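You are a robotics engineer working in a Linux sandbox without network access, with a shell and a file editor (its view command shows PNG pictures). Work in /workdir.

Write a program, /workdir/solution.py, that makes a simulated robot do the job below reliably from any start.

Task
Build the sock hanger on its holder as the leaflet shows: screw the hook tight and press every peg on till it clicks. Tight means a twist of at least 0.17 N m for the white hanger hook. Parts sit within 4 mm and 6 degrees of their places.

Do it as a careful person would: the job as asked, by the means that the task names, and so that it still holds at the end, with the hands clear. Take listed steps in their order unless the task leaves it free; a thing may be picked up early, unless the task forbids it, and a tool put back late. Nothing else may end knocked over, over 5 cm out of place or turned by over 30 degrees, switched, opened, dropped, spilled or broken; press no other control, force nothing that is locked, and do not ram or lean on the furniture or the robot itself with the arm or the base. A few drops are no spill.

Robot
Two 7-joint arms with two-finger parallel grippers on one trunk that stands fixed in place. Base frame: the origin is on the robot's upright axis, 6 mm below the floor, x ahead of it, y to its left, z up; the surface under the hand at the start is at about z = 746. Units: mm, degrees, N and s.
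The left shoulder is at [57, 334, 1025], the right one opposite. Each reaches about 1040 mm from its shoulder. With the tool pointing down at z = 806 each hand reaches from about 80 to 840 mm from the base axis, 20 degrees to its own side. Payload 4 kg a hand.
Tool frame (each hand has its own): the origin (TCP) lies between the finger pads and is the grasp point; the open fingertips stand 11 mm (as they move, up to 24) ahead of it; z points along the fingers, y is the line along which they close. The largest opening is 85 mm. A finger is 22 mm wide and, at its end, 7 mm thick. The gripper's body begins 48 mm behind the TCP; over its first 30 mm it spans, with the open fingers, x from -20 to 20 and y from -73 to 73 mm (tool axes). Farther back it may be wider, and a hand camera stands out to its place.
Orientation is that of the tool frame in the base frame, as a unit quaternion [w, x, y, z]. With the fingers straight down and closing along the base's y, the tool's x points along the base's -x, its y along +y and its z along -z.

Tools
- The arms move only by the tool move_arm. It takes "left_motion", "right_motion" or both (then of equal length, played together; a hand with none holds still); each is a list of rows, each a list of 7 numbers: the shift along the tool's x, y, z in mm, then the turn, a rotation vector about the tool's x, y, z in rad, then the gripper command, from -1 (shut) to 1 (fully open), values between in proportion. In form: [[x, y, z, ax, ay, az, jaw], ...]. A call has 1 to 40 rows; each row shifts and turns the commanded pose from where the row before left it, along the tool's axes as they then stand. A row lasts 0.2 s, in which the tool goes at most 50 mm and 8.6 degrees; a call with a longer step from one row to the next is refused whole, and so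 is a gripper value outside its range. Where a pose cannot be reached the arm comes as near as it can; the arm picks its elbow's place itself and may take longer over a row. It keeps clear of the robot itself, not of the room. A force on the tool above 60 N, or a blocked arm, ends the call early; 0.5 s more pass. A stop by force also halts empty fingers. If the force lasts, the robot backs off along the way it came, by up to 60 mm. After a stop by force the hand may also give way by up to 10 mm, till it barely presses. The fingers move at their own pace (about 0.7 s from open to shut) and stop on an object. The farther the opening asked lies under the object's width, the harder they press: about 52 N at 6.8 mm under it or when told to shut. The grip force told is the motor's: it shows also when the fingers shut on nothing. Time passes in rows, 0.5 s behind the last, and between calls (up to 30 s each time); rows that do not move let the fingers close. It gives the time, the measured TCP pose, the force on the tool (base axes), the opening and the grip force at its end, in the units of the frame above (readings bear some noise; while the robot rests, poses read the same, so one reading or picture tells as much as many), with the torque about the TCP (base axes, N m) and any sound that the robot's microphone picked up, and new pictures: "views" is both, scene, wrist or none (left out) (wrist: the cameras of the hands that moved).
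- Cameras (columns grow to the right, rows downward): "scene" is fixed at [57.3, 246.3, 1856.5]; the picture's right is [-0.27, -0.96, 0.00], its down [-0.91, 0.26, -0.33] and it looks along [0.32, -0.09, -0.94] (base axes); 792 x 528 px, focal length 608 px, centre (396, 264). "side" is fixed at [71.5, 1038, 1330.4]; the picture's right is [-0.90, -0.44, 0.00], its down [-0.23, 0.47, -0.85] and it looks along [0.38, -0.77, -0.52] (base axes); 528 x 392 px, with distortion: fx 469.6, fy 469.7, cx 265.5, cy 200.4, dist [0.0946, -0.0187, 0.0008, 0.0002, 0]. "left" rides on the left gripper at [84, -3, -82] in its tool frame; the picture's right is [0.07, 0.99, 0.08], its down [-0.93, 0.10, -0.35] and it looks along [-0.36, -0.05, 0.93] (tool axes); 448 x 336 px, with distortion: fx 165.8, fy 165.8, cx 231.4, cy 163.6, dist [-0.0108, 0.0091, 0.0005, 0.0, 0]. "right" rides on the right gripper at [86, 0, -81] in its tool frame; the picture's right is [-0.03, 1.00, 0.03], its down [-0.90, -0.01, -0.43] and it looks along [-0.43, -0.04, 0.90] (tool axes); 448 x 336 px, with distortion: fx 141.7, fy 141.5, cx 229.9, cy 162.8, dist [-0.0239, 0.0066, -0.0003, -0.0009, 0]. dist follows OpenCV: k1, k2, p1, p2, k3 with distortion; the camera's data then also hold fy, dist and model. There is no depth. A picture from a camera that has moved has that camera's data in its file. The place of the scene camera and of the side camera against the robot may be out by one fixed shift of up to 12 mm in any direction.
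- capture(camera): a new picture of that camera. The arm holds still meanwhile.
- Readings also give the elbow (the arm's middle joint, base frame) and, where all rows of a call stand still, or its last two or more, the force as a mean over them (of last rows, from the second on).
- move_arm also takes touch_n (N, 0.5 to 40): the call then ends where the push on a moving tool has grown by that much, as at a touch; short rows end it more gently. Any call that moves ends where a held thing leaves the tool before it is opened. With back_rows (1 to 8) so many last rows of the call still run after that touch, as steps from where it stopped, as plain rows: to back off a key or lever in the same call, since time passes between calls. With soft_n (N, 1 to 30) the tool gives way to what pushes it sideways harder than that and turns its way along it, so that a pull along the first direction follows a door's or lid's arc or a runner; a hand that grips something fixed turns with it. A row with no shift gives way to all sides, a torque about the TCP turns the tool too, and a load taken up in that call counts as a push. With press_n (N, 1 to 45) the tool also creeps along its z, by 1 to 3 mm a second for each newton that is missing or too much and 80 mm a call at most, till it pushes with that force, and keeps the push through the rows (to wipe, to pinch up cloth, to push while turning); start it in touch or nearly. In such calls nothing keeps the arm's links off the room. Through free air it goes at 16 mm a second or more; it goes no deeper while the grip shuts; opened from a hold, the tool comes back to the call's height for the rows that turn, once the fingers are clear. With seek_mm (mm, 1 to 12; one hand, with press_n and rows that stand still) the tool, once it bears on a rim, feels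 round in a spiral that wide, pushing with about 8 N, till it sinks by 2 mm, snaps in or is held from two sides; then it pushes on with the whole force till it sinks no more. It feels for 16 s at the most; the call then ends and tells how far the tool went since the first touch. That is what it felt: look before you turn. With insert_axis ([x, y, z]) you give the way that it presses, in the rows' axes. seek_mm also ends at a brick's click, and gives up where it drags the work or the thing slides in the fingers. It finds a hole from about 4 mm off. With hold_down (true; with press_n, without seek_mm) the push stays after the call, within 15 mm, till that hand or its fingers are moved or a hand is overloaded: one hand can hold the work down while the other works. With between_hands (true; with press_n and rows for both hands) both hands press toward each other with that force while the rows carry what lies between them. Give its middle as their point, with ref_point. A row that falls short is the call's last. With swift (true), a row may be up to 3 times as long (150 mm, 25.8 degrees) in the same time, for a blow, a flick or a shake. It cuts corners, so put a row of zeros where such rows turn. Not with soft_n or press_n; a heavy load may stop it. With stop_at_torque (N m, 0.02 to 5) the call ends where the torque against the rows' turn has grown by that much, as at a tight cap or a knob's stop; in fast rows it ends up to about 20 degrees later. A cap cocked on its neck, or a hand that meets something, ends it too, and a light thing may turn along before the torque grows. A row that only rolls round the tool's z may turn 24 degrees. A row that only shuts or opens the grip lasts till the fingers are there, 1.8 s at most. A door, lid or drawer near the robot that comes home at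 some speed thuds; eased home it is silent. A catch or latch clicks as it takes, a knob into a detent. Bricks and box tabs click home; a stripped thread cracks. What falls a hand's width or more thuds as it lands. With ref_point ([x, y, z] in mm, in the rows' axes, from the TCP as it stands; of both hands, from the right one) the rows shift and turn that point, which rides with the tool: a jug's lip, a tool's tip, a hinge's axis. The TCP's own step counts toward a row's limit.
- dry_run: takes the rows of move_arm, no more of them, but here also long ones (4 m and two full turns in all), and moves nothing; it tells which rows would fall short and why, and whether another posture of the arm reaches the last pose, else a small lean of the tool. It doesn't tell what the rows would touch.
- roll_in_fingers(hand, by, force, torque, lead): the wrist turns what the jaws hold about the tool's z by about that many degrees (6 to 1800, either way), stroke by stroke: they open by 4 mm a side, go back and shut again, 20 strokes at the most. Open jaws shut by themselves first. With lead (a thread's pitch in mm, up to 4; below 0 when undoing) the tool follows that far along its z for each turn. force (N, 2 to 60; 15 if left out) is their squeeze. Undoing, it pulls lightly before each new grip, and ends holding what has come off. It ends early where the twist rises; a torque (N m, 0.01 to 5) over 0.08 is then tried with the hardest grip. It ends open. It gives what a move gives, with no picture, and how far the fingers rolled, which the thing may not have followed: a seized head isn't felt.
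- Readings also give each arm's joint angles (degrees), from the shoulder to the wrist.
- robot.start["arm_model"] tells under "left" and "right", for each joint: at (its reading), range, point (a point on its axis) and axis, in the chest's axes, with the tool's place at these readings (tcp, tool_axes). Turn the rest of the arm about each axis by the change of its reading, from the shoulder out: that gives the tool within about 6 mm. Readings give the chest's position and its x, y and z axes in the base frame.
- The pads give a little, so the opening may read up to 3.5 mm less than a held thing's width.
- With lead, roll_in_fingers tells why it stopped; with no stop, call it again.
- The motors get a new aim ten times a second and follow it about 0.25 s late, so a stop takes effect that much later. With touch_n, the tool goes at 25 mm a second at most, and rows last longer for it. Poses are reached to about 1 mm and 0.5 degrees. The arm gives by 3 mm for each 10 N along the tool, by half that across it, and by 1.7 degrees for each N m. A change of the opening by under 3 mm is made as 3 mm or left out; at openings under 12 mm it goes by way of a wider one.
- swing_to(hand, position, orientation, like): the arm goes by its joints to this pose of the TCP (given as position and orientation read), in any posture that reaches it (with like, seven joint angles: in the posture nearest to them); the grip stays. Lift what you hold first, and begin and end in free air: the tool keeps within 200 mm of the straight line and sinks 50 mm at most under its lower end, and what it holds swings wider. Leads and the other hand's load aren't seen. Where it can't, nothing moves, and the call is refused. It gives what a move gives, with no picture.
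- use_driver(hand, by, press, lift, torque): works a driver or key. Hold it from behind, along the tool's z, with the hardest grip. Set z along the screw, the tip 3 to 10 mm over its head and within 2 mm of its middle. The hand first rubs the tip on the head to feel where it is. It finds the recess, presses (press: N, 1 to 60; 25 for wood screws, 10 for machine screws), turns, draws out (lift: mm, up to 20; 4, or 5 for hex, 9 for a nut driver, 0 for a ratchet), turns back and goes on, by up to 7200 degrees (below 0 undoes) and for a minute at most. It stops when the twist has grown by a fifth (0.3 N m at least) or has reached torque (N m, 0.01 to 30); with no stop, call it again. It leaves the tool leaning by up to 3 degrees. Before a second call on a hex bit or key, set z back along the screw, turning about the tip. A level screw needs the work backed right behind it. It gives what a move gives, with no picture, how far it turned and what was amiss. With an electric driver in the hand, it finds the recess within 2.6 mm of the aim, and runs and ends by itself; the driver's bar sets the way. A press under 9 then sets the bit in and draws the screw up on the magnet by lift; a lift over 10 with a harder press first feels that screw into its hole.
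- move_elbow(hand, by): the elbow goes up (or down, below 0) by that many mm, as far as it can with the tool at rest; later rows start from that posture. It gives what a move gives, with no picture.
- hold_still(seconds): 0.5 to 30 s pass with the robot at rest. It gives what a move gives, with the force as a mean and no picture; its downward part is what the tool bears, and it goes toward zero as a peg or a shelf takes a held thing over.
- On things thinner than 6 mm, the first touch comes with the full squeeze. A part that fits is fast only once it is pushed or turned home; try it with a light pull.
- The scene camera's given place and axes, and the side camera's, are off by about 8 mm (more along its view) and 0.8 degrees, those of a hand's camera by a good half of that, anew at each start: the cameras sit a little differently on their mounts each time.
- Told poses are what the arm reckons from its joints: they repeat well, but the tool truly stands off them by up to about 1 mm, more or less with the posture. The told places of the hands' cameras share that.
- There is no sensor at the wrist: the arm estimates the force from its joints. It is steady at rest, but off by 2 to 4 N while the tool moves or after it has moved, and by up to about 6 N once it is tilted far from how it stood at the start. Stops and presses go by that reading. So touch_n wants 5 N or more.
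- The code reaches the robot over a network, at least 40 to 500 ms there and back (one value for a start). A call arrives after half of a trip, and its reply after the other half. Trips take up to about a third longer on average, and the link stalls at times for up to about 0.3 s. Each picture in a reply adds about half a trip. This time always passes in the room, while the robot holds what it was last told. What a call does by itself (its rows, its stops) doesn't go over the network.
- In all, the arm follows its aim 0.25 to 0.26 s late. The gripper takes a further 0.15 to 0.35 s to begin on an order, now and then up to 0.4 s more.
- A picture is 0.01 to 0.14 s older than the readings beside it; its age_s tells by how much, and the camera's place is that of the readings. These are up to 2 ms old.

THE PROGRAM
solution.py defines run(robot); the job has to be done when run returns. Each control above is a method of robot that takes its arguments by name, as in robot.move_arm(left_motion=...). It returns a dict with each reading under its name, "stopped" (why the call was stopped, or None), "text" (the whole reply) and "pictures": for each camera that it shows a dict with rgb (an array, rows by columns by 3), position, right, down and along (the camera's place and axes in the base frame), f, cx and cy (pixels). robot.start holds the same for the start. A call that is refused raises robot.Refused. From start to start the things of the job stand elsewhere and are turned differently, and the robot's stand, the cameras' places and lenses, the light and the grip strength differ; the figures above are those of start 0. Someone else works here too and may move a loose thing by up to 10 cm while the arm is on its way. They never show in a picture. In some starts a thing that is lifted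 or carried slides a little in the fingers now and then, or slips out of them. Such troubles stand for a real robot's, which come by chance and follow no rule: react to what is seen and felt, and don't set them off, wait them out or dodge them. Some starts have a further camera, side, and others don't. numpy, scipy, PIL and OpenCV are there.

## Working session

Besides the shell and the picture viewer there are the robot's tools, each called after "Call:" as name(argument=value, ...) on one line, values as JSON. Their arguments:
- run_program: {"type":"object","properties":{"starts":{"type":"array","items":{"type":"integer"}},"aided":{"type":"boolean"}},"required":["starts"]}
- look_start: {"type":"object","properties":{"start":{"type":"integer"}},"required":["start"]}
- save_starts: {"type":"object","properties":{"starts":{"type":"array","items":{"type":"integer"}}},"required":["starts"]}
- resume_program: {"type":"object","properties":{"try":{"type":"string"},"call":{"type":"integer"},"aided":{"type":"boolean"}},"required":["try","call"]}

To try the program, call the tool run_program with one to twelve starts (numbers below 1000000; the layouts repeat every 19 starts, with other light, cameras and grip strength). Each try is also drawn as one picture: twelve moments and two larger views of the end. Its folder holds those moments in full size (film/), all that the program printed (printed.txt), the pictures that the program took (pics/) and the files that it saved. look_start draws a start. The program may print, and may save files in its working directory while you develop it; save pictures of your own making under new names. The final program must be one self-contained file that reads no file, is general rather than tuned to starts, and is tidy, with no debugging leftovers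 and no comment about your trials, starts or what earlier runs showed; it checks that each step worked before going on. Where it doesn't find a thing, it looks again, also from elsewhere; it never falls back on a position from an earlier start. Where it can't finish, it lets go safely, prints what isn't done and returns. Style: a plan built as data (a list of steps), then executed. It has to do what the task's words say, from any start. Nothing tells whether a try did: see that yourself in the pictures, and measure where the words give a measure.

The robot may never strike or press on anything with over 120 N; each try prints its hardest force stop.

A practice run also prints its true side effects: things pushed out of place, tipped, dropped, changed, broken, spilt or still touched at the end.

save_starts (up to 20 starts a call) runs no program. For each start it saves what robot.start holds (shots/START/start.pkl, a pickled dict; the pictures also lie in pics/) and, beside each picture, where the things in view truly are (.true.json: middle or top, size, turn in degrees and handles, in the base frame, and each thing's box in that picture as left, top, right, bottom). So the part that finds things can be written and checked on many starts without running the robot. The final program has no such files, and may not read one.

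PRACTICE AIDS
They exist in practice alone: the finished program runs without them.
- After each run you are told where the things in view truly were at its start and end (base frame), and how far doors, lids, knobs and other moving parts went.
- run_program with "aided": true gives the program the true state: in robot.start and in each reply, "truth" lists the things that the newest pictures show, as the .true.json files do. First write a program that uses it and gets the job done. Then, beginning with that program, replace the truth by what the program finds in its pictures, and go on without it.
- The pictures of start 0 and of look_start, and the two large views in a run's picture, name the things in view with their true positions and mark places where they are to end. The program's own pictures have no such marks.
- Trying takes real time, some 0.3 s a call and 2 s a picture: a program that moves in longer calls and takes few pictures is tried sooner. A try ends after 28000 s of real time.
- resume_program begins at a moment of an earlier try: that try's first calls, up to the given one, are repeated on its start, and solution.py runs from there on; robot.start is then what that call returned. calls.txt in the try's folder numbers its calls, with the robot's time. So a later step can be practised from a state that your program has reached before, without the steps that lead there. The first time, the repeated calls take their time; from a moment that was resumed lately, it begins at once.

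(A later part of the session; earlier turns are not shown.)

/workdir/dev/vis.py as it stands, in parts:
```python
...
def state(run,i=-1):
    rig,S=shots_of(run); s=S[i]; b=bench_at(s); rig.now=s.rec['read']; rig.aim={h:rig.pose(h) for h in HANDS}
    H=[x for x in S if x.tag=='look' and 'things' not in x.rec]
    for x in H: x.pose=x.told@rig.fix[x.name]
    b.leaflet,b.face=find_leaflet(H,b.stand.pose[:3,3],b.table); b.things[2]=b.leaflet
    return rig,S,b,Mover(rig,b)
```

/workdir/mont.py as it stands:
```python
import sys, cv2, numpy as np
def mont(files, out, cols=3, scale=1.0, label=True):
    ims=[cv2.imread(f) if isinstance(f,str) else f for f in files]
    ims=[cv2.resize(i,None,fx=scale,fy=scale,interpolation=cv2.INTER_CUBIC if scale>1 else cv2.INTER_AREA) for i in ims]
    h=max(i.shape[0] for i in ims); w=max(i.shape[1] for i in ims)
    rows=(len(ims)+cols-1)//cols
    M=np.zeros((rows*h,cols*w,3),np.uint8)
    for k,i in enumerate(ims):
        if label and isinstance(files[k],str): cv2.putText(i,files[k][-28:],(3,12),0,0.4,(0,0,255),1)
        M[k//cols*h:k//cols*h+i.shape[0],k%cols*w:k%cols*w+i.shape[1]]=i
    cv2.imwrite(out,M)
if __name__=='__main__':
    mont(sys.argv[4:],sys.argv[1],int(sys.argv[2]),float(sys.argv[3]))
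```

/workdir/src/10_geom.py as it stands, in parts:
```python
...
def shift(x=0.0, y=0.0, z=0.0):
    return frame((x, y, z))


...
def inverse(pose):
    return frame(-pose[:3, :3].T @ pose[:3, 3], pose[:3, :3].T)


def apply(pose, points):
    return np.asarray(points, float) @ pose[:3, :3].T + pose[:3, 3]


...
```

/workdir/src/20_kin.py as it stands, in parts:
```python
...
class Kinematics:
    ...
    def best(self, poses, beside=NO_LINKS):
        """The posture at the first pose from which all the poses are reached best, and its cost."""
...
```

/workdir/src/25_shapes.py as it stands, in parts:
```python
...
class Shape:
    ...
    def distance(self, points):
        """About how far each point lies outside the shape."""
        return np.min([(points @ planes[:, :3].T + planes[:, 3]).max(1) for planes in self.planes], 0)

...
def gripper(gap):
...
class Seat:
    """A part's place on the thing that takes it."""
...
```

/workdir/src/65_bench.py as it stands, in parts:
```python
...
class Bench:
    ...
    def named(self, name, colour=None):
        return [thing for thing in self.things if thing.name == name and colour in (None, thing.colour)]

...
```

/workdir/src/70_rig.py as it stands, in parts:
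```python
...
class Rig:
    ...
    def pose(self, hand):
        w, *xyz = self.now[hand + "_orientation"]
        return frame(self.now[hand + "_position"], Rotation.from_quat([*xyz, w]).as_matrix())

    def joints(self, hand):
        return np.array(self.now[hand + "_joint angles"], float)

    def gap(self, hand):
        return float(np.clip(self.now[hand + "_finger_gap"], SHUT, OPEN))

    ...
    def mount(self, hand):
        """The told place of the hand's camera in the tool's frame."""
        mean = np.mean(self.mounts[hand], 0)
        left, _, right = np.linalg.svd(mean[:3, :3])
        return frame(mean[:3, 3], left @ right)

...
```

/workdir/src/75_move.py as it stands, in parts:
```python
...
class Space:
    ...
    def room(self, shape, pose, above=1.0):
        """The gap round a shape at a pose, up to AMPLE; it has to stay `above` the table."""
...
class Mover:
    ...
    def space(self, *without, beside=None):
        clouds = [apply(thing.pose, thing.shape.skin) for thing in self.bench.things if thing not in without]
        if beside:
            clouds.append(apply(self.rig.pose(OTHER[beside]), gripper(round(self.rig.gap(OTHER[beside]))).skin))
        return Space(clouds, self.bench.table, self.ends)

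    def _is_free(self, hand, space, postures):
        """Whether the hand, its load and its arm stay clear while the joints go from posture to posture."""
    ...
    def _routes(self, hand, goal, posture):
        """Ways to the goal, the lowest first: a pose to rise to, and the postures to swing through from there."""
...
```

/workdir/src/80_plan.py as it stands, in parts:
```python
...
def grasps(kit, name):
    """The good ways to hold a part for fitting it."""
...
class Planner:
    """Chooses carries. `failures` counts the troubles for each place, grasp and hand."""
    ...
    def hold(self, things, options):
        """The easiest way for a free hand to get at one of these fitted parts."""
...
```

```bash
cd /workdir; cat src/10_geom.py src/25_shapes.py src/60_find.py
```

```text
import itertools
from collections import Counter, namedtuple
from contextlib import suppress
from functools import cached_property, lru_cache

import cv2
import numpy as np
from scipy import ndimage
from scipy.optimize import least_squares, linear_sum_assignment
from scipy.sparse.csgraph import connected_components
from scipy.spatial import ConvexHull, cKDTree
from scipy.spatial.transform import Rotation

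HANDS = ("left", "right")
X, Y, Z = np.eye(3)


class Trouble(Exception):
    """A step did not work out; the message says what was seen or felt."""


# ---------------------------------------------------------------- frames (4 x 4, mm, degrees)

def unit(v):
    return np.asarray(v, float) / np.maximum(np.linalg.norm(v, axis=-1, keepdims=True), 1e-12)


def frame(at=(0, 0, 0), axes=np.eye(3)):
    pose = np.eye(4)
    pose[:3, :3], pose[:3, 3] = axes, at
    return pose


def shift(x=0.0, y=0.0, z=0.0):
    return frame((x, y, z))


def turn(vector):
    return frame(axes=cv2.Rodrigues(np.radians(np.asarray(vector, float)))[0])


def nudge(six):
    return shift(*six[:3]) @ turn(six[3:])


def inverse(pose):
    return frame(-pose[:3, :3].T @ pose[:3, 3], pose[:3, :3].T)


def apply(pose, points):
    return np.asarray(points, float) @ pose[:3, :3].T + pose[:3, 3]


def turn_of(pose):
    return Rotation.from_matrix(pose[:3, :3]).as_rotvec(degrees=True)


def heading(v):
    return np.degrees(np.arctan2(v[1], v[0]))


def wrap(angle, period=360.0):
    return (angle + period / 2) % period - period / 2


def angle_between(a, b):
    return np.degrees(np.arccos(np.clip(unit(a) @ unit(b), -1, 1)))


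def apart(a, b):
    """Distance and angle between two poses."""
    return np.linalg.norm(a[:3, 3] - b[:3, 3]), np.linalg.norm(turn_of(inverse(a) @ b))


def between(a, b, share):
    pose = a @ turn(share * turn_of(inverse(a) @ b))
    pose[:3, 3] = a[:3, 3] + share * (b[:3, 3] - a[:3, 3])
    return pose


def upright(at, yaw):
    return shift(*at) @ turn(yaw * Z)


FINGERS_DOWN = turn(180 * X)


# ---------------------------------------------------------------- shapes, as unions of convex solids

def box(x0, x1, y0, y1, z0, z1):
    return np.array(list(itertools.product((x0, x1), (y0, y1), (z0, z1))), float)


def circle(radius, z, count=16, x=0.0):
    angles = np.arange(count) * 2 * np.pi / count
    return np.c_[x + radius * np.cos(angles), radius * np.sin(angles), np.full(count, z)]


def drum(radius, z0, z1, count=16, x=0.0):
    return np.vstack([circle(radius, z0, count, x), circle(radius, z1, count, x)])


def placed(pose, solids):
    return [apply(pose, solid) for solid in solids]


def thinned(points, cell):
    return points[np.unique(np.round(points / cell).astype(int), axis=0, return_index=True)[1]]


def scattered(points, count):
    """Some of the points that lie far apart, beginning with the first."""
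    chosen = [points[0]]
    while len(chosen) < count:
        chosen.append(points[cKDTree(chosen).query(points)[0].argmax()])
    return np.array(chosen)


class Shape:
    def __init__(self, solids, scale=1.0, grain=3.0):
        self.solids, self.grain = [scale * solid for solid in solids], grain
        self.corners = np.vstack(self.solids)
        self.middle = (self.corners.min(0) + self.corners.max(0)) / 2
        self.radius = np.linalg.norm(self.corners - self.middle, axis=1).max()

    @cached_property
    def planes(self):
        return [np.unique(ConvexHull(solid).equations.round(5), axis=0) for solid in self.solids]

    def distance(self, points):
        """About how far each point lies outside the shape."""
        return np.min([(points @ planes[:, :3].T + planes[:, 3]).max(1) for planes in self.planes], 0)

    @cached_property
    def skin(self):
        points = [self.corners]
        for solid in self.solids:
            for a, b, c in solid[ConvexHull(solid).simplices]:
                u, v = np.meshgrid(*(np.linspace(0, 1, int(np.linalg.norm(end - a) / self.grain) + 2) for end in (b, c)))
                points.append((a + u[..., None] * (b - a) + v[..., None] * (c - a))[u + v <= 1])
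        return thinned(np.vstack(points), self.grain)

    @cached_property
    def bulk(self):
        ranges = (np.arange(low + 0.5, high, self.grain / 2) for low, high in zip(self.corners.min(0), self.corners.max(0)))
        grid = np.stack(np.meshgrid(*ranges), -1).reshape(-1, 3)
        return grid[self.distance(grid) < 0]

    @cached_property
    def core(self):
        """Points well inside and far apart, the first in the thickest place."""
        depth = -self.distance(self.bulk)
        return scattered(np.vstack([self.bulk[depth.argmax()], self.bulk[depth > min(0.2 * depth.max(), 2.5) + 0.1]]), 20)

    @cached_property
    def rests(self):
        """Poses in which the shape may lie on the plane z = 0."""
        faces, centre = ConvexHull(self.corners).equations, self.bulk.mean(0)
        around = np.vstack([circle(1, 0, 4), -Z, circle(1, 0, 12)])
        depths, downs = -(faces[:, :3] @ centre + faces[:, 3]), []
        for way in np.roll(around, np.ptp(self.corners, axis=0).argmax() + 1, axis=1):
            face = faces[(faces[:, :3] @ way / depths).argmax(), :3]
            if all(angle_between(face, down) > 20 for down in downs):
                downs.append(face)
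        poses = [turn(unit(np.cross(down + 1e-4 * Y, -Z)) * angle_between(down, -Z)) for down in downs]
        return [shift(z=-apply(pose, self.corners)[:, 2].min()) @ pose for pose in poses]


def finger_tip(gap):
    """How far the fingertips stand ahead of the TCP."""
    return np.sqrt(57.5 ** 2 - (gap / 2 - 5.7) ** 2) - 33


@lru_cache(maxsize=None)
def gripper(gap):
    tip, pad = finger_tip(gap), gap / 2
    knuckle = box(-14, 14, pad, pad + 32, tip - 56, tip - 47)
    finger = [box(-11, 11, pad, pad + 8, tip - 38, tip),
              np.vstack([box(-11, 11, pad, pad + 14, tip - 38, tip - 20), knuckle]),
              np.vstack([knuckle, box(-20, 20, pad, pad + 14, tip - 50, tip - 39), box(-20, 20, 6, 64 + gap / 9, -92, -60)])]
    return Shape(finger + [solid * [1, -1, 1] for solid in finger]
                 + [drum(41, -150, -63, 12), box(62, 106, -24, 24, -122, -72), drum(47, -330, -150, 12),
                    box(0, 82, -47, 47, -205, -145)], grain=10)


class Kit:
    """The hanger's parts and its holder at the size seen. The holder's origin is the middle of the hub's top."""

    HUB_RADIUS, POST_RADIUS, BASE_RADIUS, BASE_TOP, TABLE = 41.0, 120.3, 133.0, -106.8, -117.2
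    PINS, RING_HEIGHT, RING_RADIUS, WIRE = (78.3, 124.8), 79.8, 26.5, 4.3

    def __init__(self, scale):
        self.scale = scale
        self.stand = Shape([drum(self.BASE_RADIUS, self.TABLE, self.BASE_TOP, 72), drum(22, self.BASE_TOP, -25)]
                           + [apply(turn(60 * k * Z), drum(5.1, self.BASE_TOP, -23.3, x=self.POST_RADIUS)) for k in range(6)], scale, 4)
        self.hub = Shape([drum(self.HUB_RADIUS, -25, 0, 48), drum(7.3, 0, 16)], scale)
        self.arm = Shape([box(0, 7.9, -7.2, 7.2, 0, 22), box(7.9, 134.8, -4, 4, 0, 12.5),
                          np.vstack([box(7.9, 24, -4, 4, 0, 22), box(48, 49, -4, 4, 0, 12.5)])]
                         + [drum(2.6, 12.5, 21.1, 12, x) for x in self.PINS], scale)
        wings = [np.vstack([box(7.5, 10.5, -17.8, -6.8, -35, -34.7), box(0, 5.6, -17.8, -6.8, -62.1, -62)]) * [side, 1, 1]
                 for side in (1, -1)]
        self.peg = Shape([np.vstack([drum(6.5, -15.3, -1.3, 20), circle(5.2, 0, 20)]), box(-2.6, 2.6, -13.7, 0, -8, -2.9),
                          box(-1.8, 1.8, -13.7, -10.9, -62, -8),
                          np.vstack([box(-5.6, 5.6, -17.8, -6.8, -62.1, -62), box(-3, 3, -17.8, -6.8, -89, -88)])]
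                         + wings, scale)
        self.hook = Shape([drum(37, 0, 3.1, 36), np.vstack([drum(14.3, 3.1, 19, 20), circle(5.8, 25, 20)])]
                          + self._wire(), scale)
        self.rack = Shape([box(-73.3, 73.3, -47, 47, 0, 23)], scale, 5)
        self.hub_face = scale * self._hub_face()

    def _wire(self):
        angles = np.radians(np.linspace(-119, 101, 12))
        ring = self.RING_RADIUS * np.c_[np.sin(angles), 0 * angles, np.cos(angles)] + self.RING_HEIGHT * Z
        line = np.vstack([24 * Z, 45.7 * Z, ring])
        section = circle(self.WIRE, 0, 10)
        loops = [point + section[:, :1] * np.cross(Y, way) + section[:, 1:2] * Y
                 for point, way in zip(line, unit(np.gradient(line, axis=0)))]
        return [np.vstack(pair) for pair in zip(loops, loops[1:])]

    def _hub_face(self):
        mouth = np.arcsin(4.7 / self.HUB_RADIUS)
        rim = np.linspace(mouth, np.pi / 3 - mouth, 9)
        slot = [(27, -4.7, 0), (27, -7.8, 0), (18, -7.8, 0), (18, 7.8, 0), (27, 7.8, 0), (27, 4.7, 0)]
        sixth = np.vstack([slot, self.HUB_RADIUS * np.c_[np.cos(rim), np.sin(rim), 0 * rim]])
        return np.vstack([apply(turn(60 * k * Z), sixth) for k in range(6)])

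    def arm_seat(self, slot):
        """An arm's place against the hub."""
        return turn(60 * slot * Z) @ shift(18.6 * self.scale, 0, -22.3 * self.scale)

    def rack_places(self):
        """For each hole of a rack, the two ways in which a peg may stand there."""
        return [[upright(self.scale * np.array([x, y, 92.5]), yaw) @ shift(y=12.3 * self.scale) for yaw in (0, 180)]
                for x in (-53, 0, 53) for y in (-26.5, 26.5)]

    def peg_seat(self, pin):
        """A peg's place against its arm."""
        return shift(self.PINS[pin] * self.scale, 0, 27.8 * self.scale)


class Seat:
    """A part's place on the thing that takes it."""

    def __init__(self, parent, offset):
        self.parent, self.offset, self.clicked = parent, offset, False

    @property
    def pose(self):
        return self.parent.pose @ self.offset


class Thing:
    """A shape of some colour at a pose; `seat` is where on the hanger it has been fitted."""

    def __init__(self, name, shape, colour, pose):
        self.name, self.shape, self.colour, self.pose, self.seat = name, shape, colour, pose, None

    @property
    def solids(self):
        return placed(self.pose, self.shape.solids)

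    @property
    def middle(self):
        return apply(self.pose, self.shape.middle)

    def sits_in(self, seat):
        off, askew = apart(self.pose, seat.pose)
        return off < 11 and askew < 15 if self.name == "hook" else off < 4 and askew < 6

    def overlaps(self, other):
        return any(a.shape.distance(apply(inverse(a.pose) @ b.pose, b.shape.core)).min() < 0 for a, b in ((self, other), (other, self)))


# ---------------------------------------------------------------- finding and measuring things

def strength_at(colour, points, views):
    """The colour's mean strength at each point over the views that show it."""
    strength, count = np.sum([seen(shot, colour, points, screen) for shot, screen in views], 0)
    return (strength + 0.2) / (count + 0.5)


def seeds_of(colour, level, cell, views, vacant):
    """Vacant places on a level at which the views agree on the colour."""
    seeds = []
    for shot, screen in views:
        rows, columns = np.nonzero((shot.paint(colour) > 0.5) & (screen < level))
        spots = shot.on_level(np.c_[columns, rows], level)
        seeds.append(spots[np.linalg.norm(spots - shot.pose[:3, 3], axis=1) < 4 * shot.focal[0]])
    seeds = vacant(thinned(np.vstack(seeds), cell))
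    return seeds[strength_at(colour, seeds, views) > 0.45] if len(seeds) else seeds


def guesses(shape, colour, rest, views, vacant):
    """Poses, best first, of a shape resting as given at which its colour is seen within it and not round it."""
    core, skin = apply(rest, shape.core), apply(rest, shape.skin)
    halo = (skin[:, None] + circle(7, 0, 8)).reshape(-1, 3)
    halo = scattered(halo[cKDTree(skin[:, :2]).query(halo[:, :2])[0] > 6], len(core))
    seeds = seeds_of(colour, core[0, 2], np.clip(-0.6 * shape.distance(shape.core[:1])[0], 2.5, 5), views, vacant)
    turns = spin(Z, np.arange(0, 360, 4))
    seed, way = (index.ravel() for index in np.indices((len(seeds), len(turns))))
    faults = np.zeros(len(seed))
    for number, (inner, outer) in enumerate(zip(core[1:] - core[0], halo - core[0])):
        if not len(seed):
            return
        within, beside = (strength_at(colour, seeds[seed] + (turns @ offset)[way], views) for offset in (inner, outer))
        faults += 1 - within + 0.7 * beside
        keep = np.argsort(faults)[:min((faults < 1.4 + 0.72 * number).sum(), 100000 // (number + 1))]
        seed, way, faults = seed[keep], way[keep], faults[keep]
    middles = seeds[seed] + (turns @ (apply(rest, shape.middle) - core[0]))[way]
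    while len(seed):
        yield frame(seeds[seed[0]], turns[way[0]]) @ shift(*-core[0]) @ rest
        keep = (np.linalg.norm(middles - middles[0], axis=1) > 0.4 * shape.radius) | (np.abs(wrap(4 * (way - way[0]))) > 40)
        seed, way, middles = seed[keep], way[keep], middles[keep]


def blobs(colour, levels, cell, views, vacant):
    """Clouds of places at which two or more views agree on the colour, the largest first."""
    points = np.vstack([seeds_of(colour, level, cell, views, vacant) for level in levels])
    if len(points):
        strength, count = np.sum([seen(shot, colour, points, screen) for shot, screen in views], 0)
        points = points[strength > 0.45 + 0.55 * count]
    if len(points):
        tree = cKDTree(points)
        labels = connected_components(tree.sparse_distance_matrix(tree, 3 * cell, output_type="coo_matrix"))[1]
        yield from (points[labels == label] for label, size in Counter(labels).most_common() if size > 4)


def poses_along(shape, cloud):
    """Poses of a long shape that lies along a cloud of points, either way round and on any side."""
    if cloud is None:
        return []
    own, found = (frame(points.mean(0), axes * np.linalg.det(axes)) for points in (shape.bulk, cloud)
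                  for axes in [np.linalg.eigh(np.cov(points.T))[1]])
    return [found @ turn(roll * Z) @ turn(flip * X) @ inverse(own) for flip in (0, 180) for roll in range(0, 360, 45)]


def closest(views, thing, count):
    """The views that show most of a thing."""
    def worth(view):
        shot, screen = view
        sharpness = shot.focal[0] / np.linalg.norm(shot.local(thing.middle))
        return seen(shot, thing.colour, apply(thing.pose, thing.shape.core), screen)[1].mean() ** 2 * sharpness

    return [view for view in sorted(views, key=worth, reverse=True)[:count] if worth(view) > 0.01]


def refine(thing, views, spreads, reaches, pivot=None):
    """A thing's pose fitted to the views, turning about the pivot's axes, and the share of its outline that fits."""
    if not views:
        return thing.pose, 0.0
    pivot = shift(*thing.middle) if pivot is None else pivot

    def place(values):
        return pivot @ nudge(values) @ inverse(pivot) @ thing.pose

    values, share = adjust(lambda shot, pose: [(*outline(shot, placed(pose, thing.shape.solids)), thing.colour)],
                           place, spreads, views, reaches)
    return place(values), share


def filled(thing, views):
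    """The share of a thing's visible bulk that shows its colour."""
    bulk = thing.shape.bulk
    return share_of(thing.colour, apply(thing.pose, bulk[::len(bulk) // 400 | 1]), views) if views else 0.0


def rating(thing, views, spreads, reaches):
    """Fit a supposed thing to the views, and tell from 0 to 1 how surely it is there."""
    views, length = closest(views, thing, 4), thing.pose[:3, np.ptp(thing.shape.corners, axis=0).argmax()]
    thing.pose, share = refine(thing, views, spreads, reaches, upright(thing.middle, heading(length)))
    return np.sqrt(share * filled(thing, views))
```

```bash
cd /workdir; python sm.py '021_start22' 'hook|square'; grep -n "pic\|Could\|STEP" runs/021_start22/out.txt | sed -n '/set the hook/,/inner peg 1/p' | cut -c1-110 | tr '\n' ';'; cat sl.py; cat dev/ed.py
```

```text
== 021_start22
set hook on hub 0 29s l72w8 T0.7
screw hook tight 0 339s 0/0.29
square hanger for inne 36s | -2.2 -2.4 -2.4 -2.0 -2.1 -2.2 |GRIP -2.4 !! the left hand was stopped: stopped in row 11 (left hand): t
square hanger for inne 143s | -2.2 -2.4 -2.3 -2.1 -2.2 -2.3 |GRIP -1.9 | -1.1 0.4 -2.0 -2.1 -1.8 -2.1 |GRIP -2.1 | -1.0 0.5 -1.8 -2.1 -1.8 -0.1 |GRIP -1.8 | -1.0 0.6 -1.5 0.1 -1.3 0.0 |GRIP -1.6
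square hanger for oute 44s | -1.5 0.1 -0.1 0.5 -0.2 0.2 |GRIP -1.7 | 0.1 0.1 -0.0 0.4 -0.1 0.3
leave hanger square on 34s | -0.7 -0.1 -0.0 1.4 -0.6 0.3 |GRIP 1.6 | -0.5 -0.2 -0.2 -0.1 -0.5 0.2
194:STEP set the hook on the hub 0 cpu 42;200:  pic 42 hover;211:  pic 43 sight_load;218:  pic 44 place;220:STEP screw the hook tight 0 cpu 45;354:STEP square the hanger for the inner pegs 0 cpu 46;357:  pic 45 look;359:  pic 46 look;369:  pic 47 hover;372:Could not square the hanger for the inner pegs yet: the left hand was stopped: stopped in row 11 (left han;374:STEP square the hanger for the inner pegs 1 cpu 47;378:  pic 48 look;380:  pic 49 look;391:  pic 50 hover;401:  pic 51 look;403:  pic 52 look;413:  pic 53 hover;422:  pic 54 look;424:  pic 55 look;434:  pic 56 hover;444:  pic 57 look;446:  pic 58 look;456:  pic 59 hover;463:STEP press on inner peg 1 0 cpu 51;# sl.py cols scale run:idx,a-b,idx/paint ...
exec(open('/workdir/dev/vis.py').read())
ims=[]; k=float(sys.argv[2])
for arg in sys.argv[3:]:
    run,what=arg.split(':'); rig,S=shots_of(run)
    for a in what.split(','):
        a,*pa=a.split('/'); p=a.split('-')
        ims+=[cv2.resize(drawn(S[i],i,k,*pa),(int(448*k),int(336*k))) for i in range(int(p[0]),int(p[-1])+1) if i<len(S)]
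mont(ims,'/workdir/tmp/a.png',int(sys.argv[1]),1.0)
def sub(f,a,b,n=1):
    f='/workdir/src/'+f+'.py' if '/' not in f else f
    s=open(f).read(); assert a in s,(f,a); open(f,'w').write(s.replace(a,b) if n==0 else s.replace(a,b,n))
def block(f,a,b,new):
    f='/workdir/src/'+f+'.py' if '/' not in f else f
    s=open(f).read(); i=s.index(a); j=s.index(b,i+1) if b else len(s); open(f,'w').write(s[:i]+new+s[j:])
```

```bash
cd /workdir; OMP_NUM_THREADS=1 python sl.py 3 1.3 021_start22:44,45,47; sed -n '220,354p' runs/021_start22/out.txt | grep "twist" | tr '\n' ';'; sed -n '200,219p' runs/021_start22/out.txt | grep '>' | cut -c1-160
```

```text
 > twist 172 0.02; > twist 180 0.02; > twist 180 0.04; > twist 36 0.01; > twist 36 0.02; > twist 36 0.03; > twist 35 0.06; > twist 35 0.04; > twist 36 0.03; > twist 36 0.00; > twist 35 0.00; > twist 36 0.01; > twist 36 0.03; > twist 36 0.01; > twist 36 0.02; > twist 35 0.01; > twist 34 0.31; > twist 0 0.29; > confirm true[0.0, -0.3, -0.2] 174 t94 [0.5, -0.2, -0.1, 0.5, 0.0, 0.4] q0.90
 > sight_load true[0.6, -0.3, 0.3] 180 t0 [-0.2, -0.3, 0.0, -0.1, -0.4, 0.2] q0.80
 > sight  [0.6, 0.0, 0.1] q0.92
 > lower True [0.1, -0.4, 0.7, -0.1, -0.3, 0.0]
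 > check true[0.0, -0.4, -0.2] 180 t0 [-0.2, -0.5, -0.1, 0.2, -0.2, 0.9] q0.90
```

View /workdir/tmp/a.png

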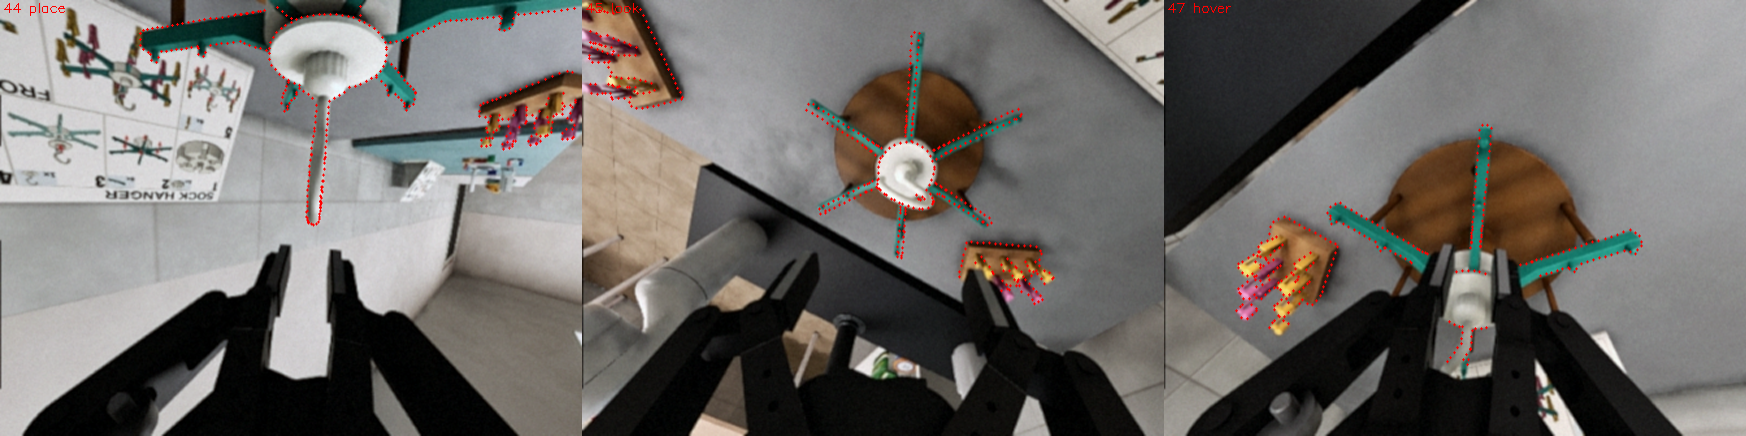

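```bash
cd /workdir; sed -n '366,373p' runs/021_start22/out.txt | cut -c1-260; cat dev/vis.py | head -60; cat tmp/n2.py
```

```text
  719 move l [ 409  146 1032] err [0.0, 0.0, 0.0] 0.0 F[-0.2, 0.5, 0.0] Tz 0.01 gap 23.6 
  719-731 swing l [ 345  166 1004] by 230 dq 1 err 0.4 gap 23.6 [85, 8, 63, 110, -8, 66, -168] 
  732 move l [344 167 899] err [-0.6, 0.5, -0.4] 0.3 F[1.1, 0.7, 1.2] Tz -0.1 gap 23.6 
  pic 47 hover
 > sight skew -2.4 true[0.2, -0.4, -0.2] 0 t0 [0.8, -0.4, 0.3] q1.00
  736 move l [345 167 854] err [0.4, -0.5, 3.7] 0.8 F[0.6, 0.2, 0.7] Tz -0.09 gap 23.6 touch_n=9 stopped in row 11 (left hand): the force on 
Could not square the hanger for the inner pegs yet: the left hand was stopped: stopped in row 11 (left hand): the force on the tool changed by as much as was asked; the commanded pose now lies on the row's line, as far along as the tool got
  738 move l [345 167 903] err [0.2, 0.8, 0.6] 0.0 F[0.6, 0.7, -0.7] Tz 0.21 gap 23.6 
import sys,pickle,glob,time,json
sys.path[:0]=['/workdir','/workdir/dev']
from mont import mont
for _f in sorted(glob.glob('/workdir/src/*.py')): exec(compile(open(_f).read(),_f,'exec'))
np.set_printoptions(suppress=True,precision=2,linewidth=170)
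def pose_of(r,h):
    q=r[h+'_orientation']; return frame(r[h+'_position'],Rotation.from_quat([*q[1:],q[0]]).as_matrix())
def overlay(shot,uvs,size=560,box=None,pad=12):
    allp=np.vstack([u for u in uvs if len(u)]) if box is None else np.array(box,float)
    allp=np.clip(allp,0,shot.size-1)
    lo=allp.min(0)-pad; hi=allp.max(0)+pad; w=(hi-lo).max(); lo=(lo+hi)/2-w/2; s=size/w
    M=np.array([[s,0,-lo[0]*s],[0,s,-lo[1]*s]])
    m=cv2.warpAffine(np.clip(shot.rgb,0,255).astype(np.uint8)[...,::-1],M,(size,size),flags=cv2.INTER_CUBIC)
    for uv,col in zip(uvs,[(0,0,255),(255,0,0),(0,255,0),(255,0,255)]*9):
        for u in uv: cv2.circle(m,tuple(int(x) for x in np.round((u-lo)*s*4)),4,col,-1,cv2.LINE_AA,2)
    return m
def show(ims,cols=3): mont(ims,'/workdir/tmp/a.png',cols,1.0)
class _R: pass
def records(run):
    f=open((glob.glob(f'/workdir/runs/{run}/log.pks')+glob.glob(f'/workdir/runs/{run}*/log.pks'))[0],'rb'); L=[]
    while True:
        try: L.append(pickle.load(f))
        except EOFError: return L
def shots_of(run,usefix=True):
    L=records(run); r=_R(); r.start=L[0]['read']; rig=Rig(r); S=[]
    for c in L:
        rig.now=c['read']
        if usefix: rig.fix[c['hand']]=c['fix']
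        s=rig.shot(c['hand'],c); s.tag=c['tag']; s.rec=c; S.append(s)
    return rig,S
def pic(s,i=''):
    m=np.clip(s.rgb,0,255).astype(np.uint8)[...,::-1].copy(); cv2.putText(m,f'{i} {s.tag}',(3,12),0,0.45,(0,0,255),1); return m
def calibrated(run):
    rig,S=shots_of(run); cal=pickle.load(open(f'/workdir/runs/{run}/cal.pkl','rb'))
    for s in S:
        if s.name in cal: s.pose=s.told@cal[s.name][2]
    return rig,S,cal['left'][0],(cal['left'][1]+cal['right'][1])/2
def tri(obs):
    A=np.zeros((3,3)); b=np.zeros(3)
    for s,uv in obs:
        d=s.rays(np.array(uv,float)); M=np.eye(3)-np.outer(d,d); A+=M; b+=M@s.pose[:3,3]
    return np.linalg.solve(A,b)
RUNS=[r.split('/')[-2] for r in sorted(glob.glob('/workdir/runs/*/cal.pkl'))]
def best_shots(S,p,n):
    ok=[s for s in S if s.name in HANDS and s.shows(s.project(p),15) and lookup(heights(s,s.robot),s.project(p))==0]
    return sorted(ok,key=lambda s:np.linalg.norm(s.local(p)))[:n]
def around(s,p,r,size,uvs=()):
    u=s.project(p); w=r*s.focal[0]/s.local(p)[2]; return overlay(s,list(uvs),size=size,box=[u-w,u+w],pad=0)
def sub(f,a,b,n=1):
    s=open(f).read(); assert a in s,(f,a); open(f,'w').write(s.replace(a,b) if n==0 else s.replace(a,b,n))
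def bench_at(s):
    c=s.rec; b=Bench.__new__(Bench); b.kit=Kit(c['scale']); b.things=[]
    for n,col,p,seat in c['things']:
        sh={'holder':b.kit.stand,'leaflet':Shape([box(0,1,0,1,0,1)])}.get(n) or getattr(b.kit,n); t=Thing(n,sh,col,p); t.seat=seat or None; b.things.append(t)
    b.stand,b.hub,b.leaflet=b.things[:3]; b.table=b.stand.pose[2,3]+c['scale']*Kit.TABLE; b.load=None; b.leads=[]; b.used=[t.middle for t in b.things[3:]]; b.seats={}
    for h,(i,held) in c['loads'].items():
        b.load=b.things[i]; b.load.pose=(s.tool if h==s.name else pose_of(c['read'],h))@held
    return b
def drawn(s,i='',k=1.0,paint=None):
    m=np.clip(s.rgb,0,255).astype(np.uint8)[...,::-1].copy()
exec(open('dev/vis.py').read())
rig,S,b,m=state('021_start22',47); s=S[47]; tool=shift(z=-45+3.7)@s.tool
h=b.named('hook')[0]; print(heading(h.pose[:3,0]),[t for t in s.rec['truth'] if 'hook' in t['name']]); print(inverse(b.hub.pose)@tool)
g=gripper(24)
for t in b.things:
    P=apply(inverse(tool)@t.pose,t.shape.skin); d=g.distance(P)
    if d.min()<15: print(t.name,d.min(),P[d.argmin()])
rig,S,b,m=state('021_start28',60); 
for a in b.named('arm'): a.seat=Seat(b.hub,inverse(b.hub.pose)@a.pose)
m.parked={'right'}; P=Planner(m); c=P.hold([b.named('arm')[1]],grasps(b.kit,'arm'))
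for i in (1,3):
    c=P.hold([b.named('arm')[i]],grasps(b.kit,'arm')); tool=c.thing.pose@c.grasp.pose
    print(c.hand,inverse(b.hub.pose)@tool,m.best(c.hand,[shift(z=45)@tool,tool]),[m.space().room(gripper(24),shift(z=z)@tool) for z in (0,20,45,80,115,150,185,220)])
show([drawn(s,47,1.5)],1)
```

```bash
cd /workdir; cat > tmp/n2.py <<'E'
exec(open('dev/vis.py').read())
rig,S,b,m=state('021_start22',47); s=S[47]; tool=shift(z=-45+3.7)@s.tool
print(b.kit.scale); print(inverse(b.hub.pose)@tool)
g=gripper(24)
for t in b.things:
    P=apply(inverse(tool)@t.pose,t.shape.skin); d=g.distance(P)
    if d.min()<15: print(t.name,d.min(),P[d.argmin()])
h=b.named('hook')[0]; P=apply(inverse(tool)@h.pose,h.shape.skin); P=P[P[:,2]<-40]; print(P[np.argsort(P[:,0])[[0,-1]]],P[P[:,2].argmin()],rig.mount('left')[:3,3])
rig,S,b,m=state('021_start28',60); 
for a in b.named('arm'): a.seat=Seat(b.hub,inverse(b.hub.pose)@a.pose)
m.parked={'right'}; P=Planner(m)
for i in range(6):
    c=P.hold([b.named('arm')[i]],grasps(b.kit,'arm')); tool=c.thing.pose@c.grasp.pose
    q,cost=m.best(c.hand,[shift(z=45)@tool,tool]); sp=m.space(beside=c.hand)
    R=list(m._routes(c.hand,shift(z=45)@tool,q))
    print(i,c.hand,q.round(),round(cost,1),np.round([m.space().room(gripper(24),shift(z=z)@tool) for z in (0,20,45,80,115,150,185,220)]),len(R),sum(m._is_free(c.hand,sp,r[1]) for r in R), rig.gap(c.hand))
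print(rig.joints('left'),rig.joints('right'),rig.pose('left')[:3,3],rig.pose('right')[:3,3])
E
OMP_NUM_THREADS=1 python tmp/n2.py; grep -n -B12 -A3 "no free way for the left" runs/021_start28/out.txt | cut -c1-170; sed -n '60,90p' dev/vis.py
```

```text
0.9378887818973566
[[ -0.47   0.88  -0.   -31.5 ]
 [  0.88   0.47  -0.    60.92]
 [ -0.    -0.    -1.     9.98]
 [  0.     0.     0.     1.  ]]
arm 8.156154587661522 [-18.36  -3.84  14.26]
hook 11.471557348109542 [-48.58  16.03 -68.89]
[[-89.26 -19.34 -60.35]
 [-48.37  18.46 -64.61]] [-68.39  -0.17 -93.66] [ 79.94   6.67 -77.08]
0 right [ 18.  41.  -0.  78. -19.  78. 137.] 0.0 [ 8.  8. 25. 25. 25. 25. 25. 25.] 28 28 24.4
1 left [ 29.  47.  -0.  67. -20.  81. 129.] 0.0 [ 7.  8. 25. 25. 25. 25. 25. 25.] 70 66 85.0
2 left [ 35.  19. -29. 123.  50.  28. -74.] 0.1 [ 8.  8. 25. 25. 25. 25. 25. 25.] 90 70 85.0
3 left [  60.   61.    0.   37.   13.  103. -147.] 0.0 [ 8.  8. 25. 25. 25. 25. 25. 25.] 20 3 85.0
4 left [ 26.  23.   0. 112. -35.  39.  91.] 0.0 [ 8.  8. 25. 25. 25. 25. 25. 25.] 90 87 85.0
5 left [  70.   36.    0.   88.   27.   63. -114.] 0.0 [ 7.  8. 25. 25. 25. 25. 25. 25.] 90 66 85.0
[44.8 27.5 -2.1 71.9  1.1 80.5 60.6] [-25.8   9.1   1.6  78.2  -0.3  92.7  27.3] [ 409.5  -34.1 1037.6] [ 400.4 -502.2 1146. ]
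468-  880 move l [334  -6 976] err [0.1, -0.7, -0.3] 0.2 F[0.8, 0.1, -1.8] Tz -0.12 gap 85.0 
469-  880-883 swing l [ 393  -53 1038] by 45 dq 1 err 0.8 gap 85.0 [49, 28, 0, 71, 0, 81, -61] 
470-  pic 59 look
471-  883-890 swing l [ 409  -34 1038] by 123 dq 2 err 0.3 gap 85.0 [46, 27, 0, 72, 0, 81, 61] 
472-  pic 60 look
473- > sight skew -1.4 true[0.6, -0.9, -1.0] -0 t0 [0.5, 0.6, -0.3] q0.96
474- > sight skew -1.5 true[-0.0, -0.7, -1.0] 0 t0 [-0.4, 1.2, -0.5] q0.94
475- > sight skew -0.0 true[0.1, 0.5, -1.0] 0 t0 [0.1, -0.1, -0.0] q0.85
476- > sight skew -1.5 true[1.0, -0.6, -1.0] -0 t0 [1.0, 0.0, -0.4] q0.87
477- > sight skew -0.2 true[0.6, -0.2, -1.0] 0 t0 [-0.3, 0.1, -0.1] q0.84
478- > sight skew -0.5 true[0.1, 0.4, -1.0] 0 t0 [0.3, 0.6, 0.3] q0.92
479-  893 move l [ 410  -34 1038] err [-0.1, 0.0, 0.0] 0.0 F[-1.2, 2.1, -0.7] Tz -0.03 gap 23.5 
480:Could not square the hanger for the inner pegs yet: no free way for the left hand
481-  895 move l [ 409  -34 1083] err [-0.2, 0.2, 0.5] 0.0 F[0.7, 0.7, -0.2] Tz -0.12 gap 23.5 
482-STEP square the hanger for the inner pegs 1 cpu 61
483-  897 move l [ 409  -34 1083] err [-0.0, 0.1, 0.2] 0.0 F[0.6, 0.8, -0.3] Tz -0.12 gap 85.0 
    m=np.clip(s.rgb,0,255).astype(np.uint8)[...,::-1].copy()
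    b=bench_at(s) if 'things' in s.rec else None
    if paint:
        if b: b.views([s])
        m=(np.dstack([s.paint(paint)]*3)*255).astype(np.uint8)
    k*=448/m.shape[1]; m=cv2.resize(m,None,fx=k,fy=k,interpolation=cv2.INTER_CUBIC)
    for t in (b.things[3:] if b else []):
        try: P,N=in_sight(s,*outline(s,t.solids),b.views([s],t)[0][1])
        except Exception: continue
        for u in s.project(P)[::3]: cv2.circle(m,tuple(int(x) for x in (u+.5)*k),0 if k<1.3 else 1,(0,0,255),-1)
    cv2.putText(m,f'{i} {s.tag}',(3,12),0,0.45,(0,0,255),1); return m
def state(run,i=-1):
    rig,S=shots_of(run); s=S[i]; b=bench_at(s); rig.now=s.rec['read']; rig.aim={h:rig.pose(h) for h in HANDS}
    H=[x for x in S if x.tag=='look' and 'things' not in x.rec]
    for x in H: x.pose=x.told@rig.fix[x.name]
    b.leaflet,b.face=find_leaflet(H,b.stand.pose[:3,3],b.table); b.things[2]=b.leaflet
    return rig,S,b,Mover(rig,b)
```

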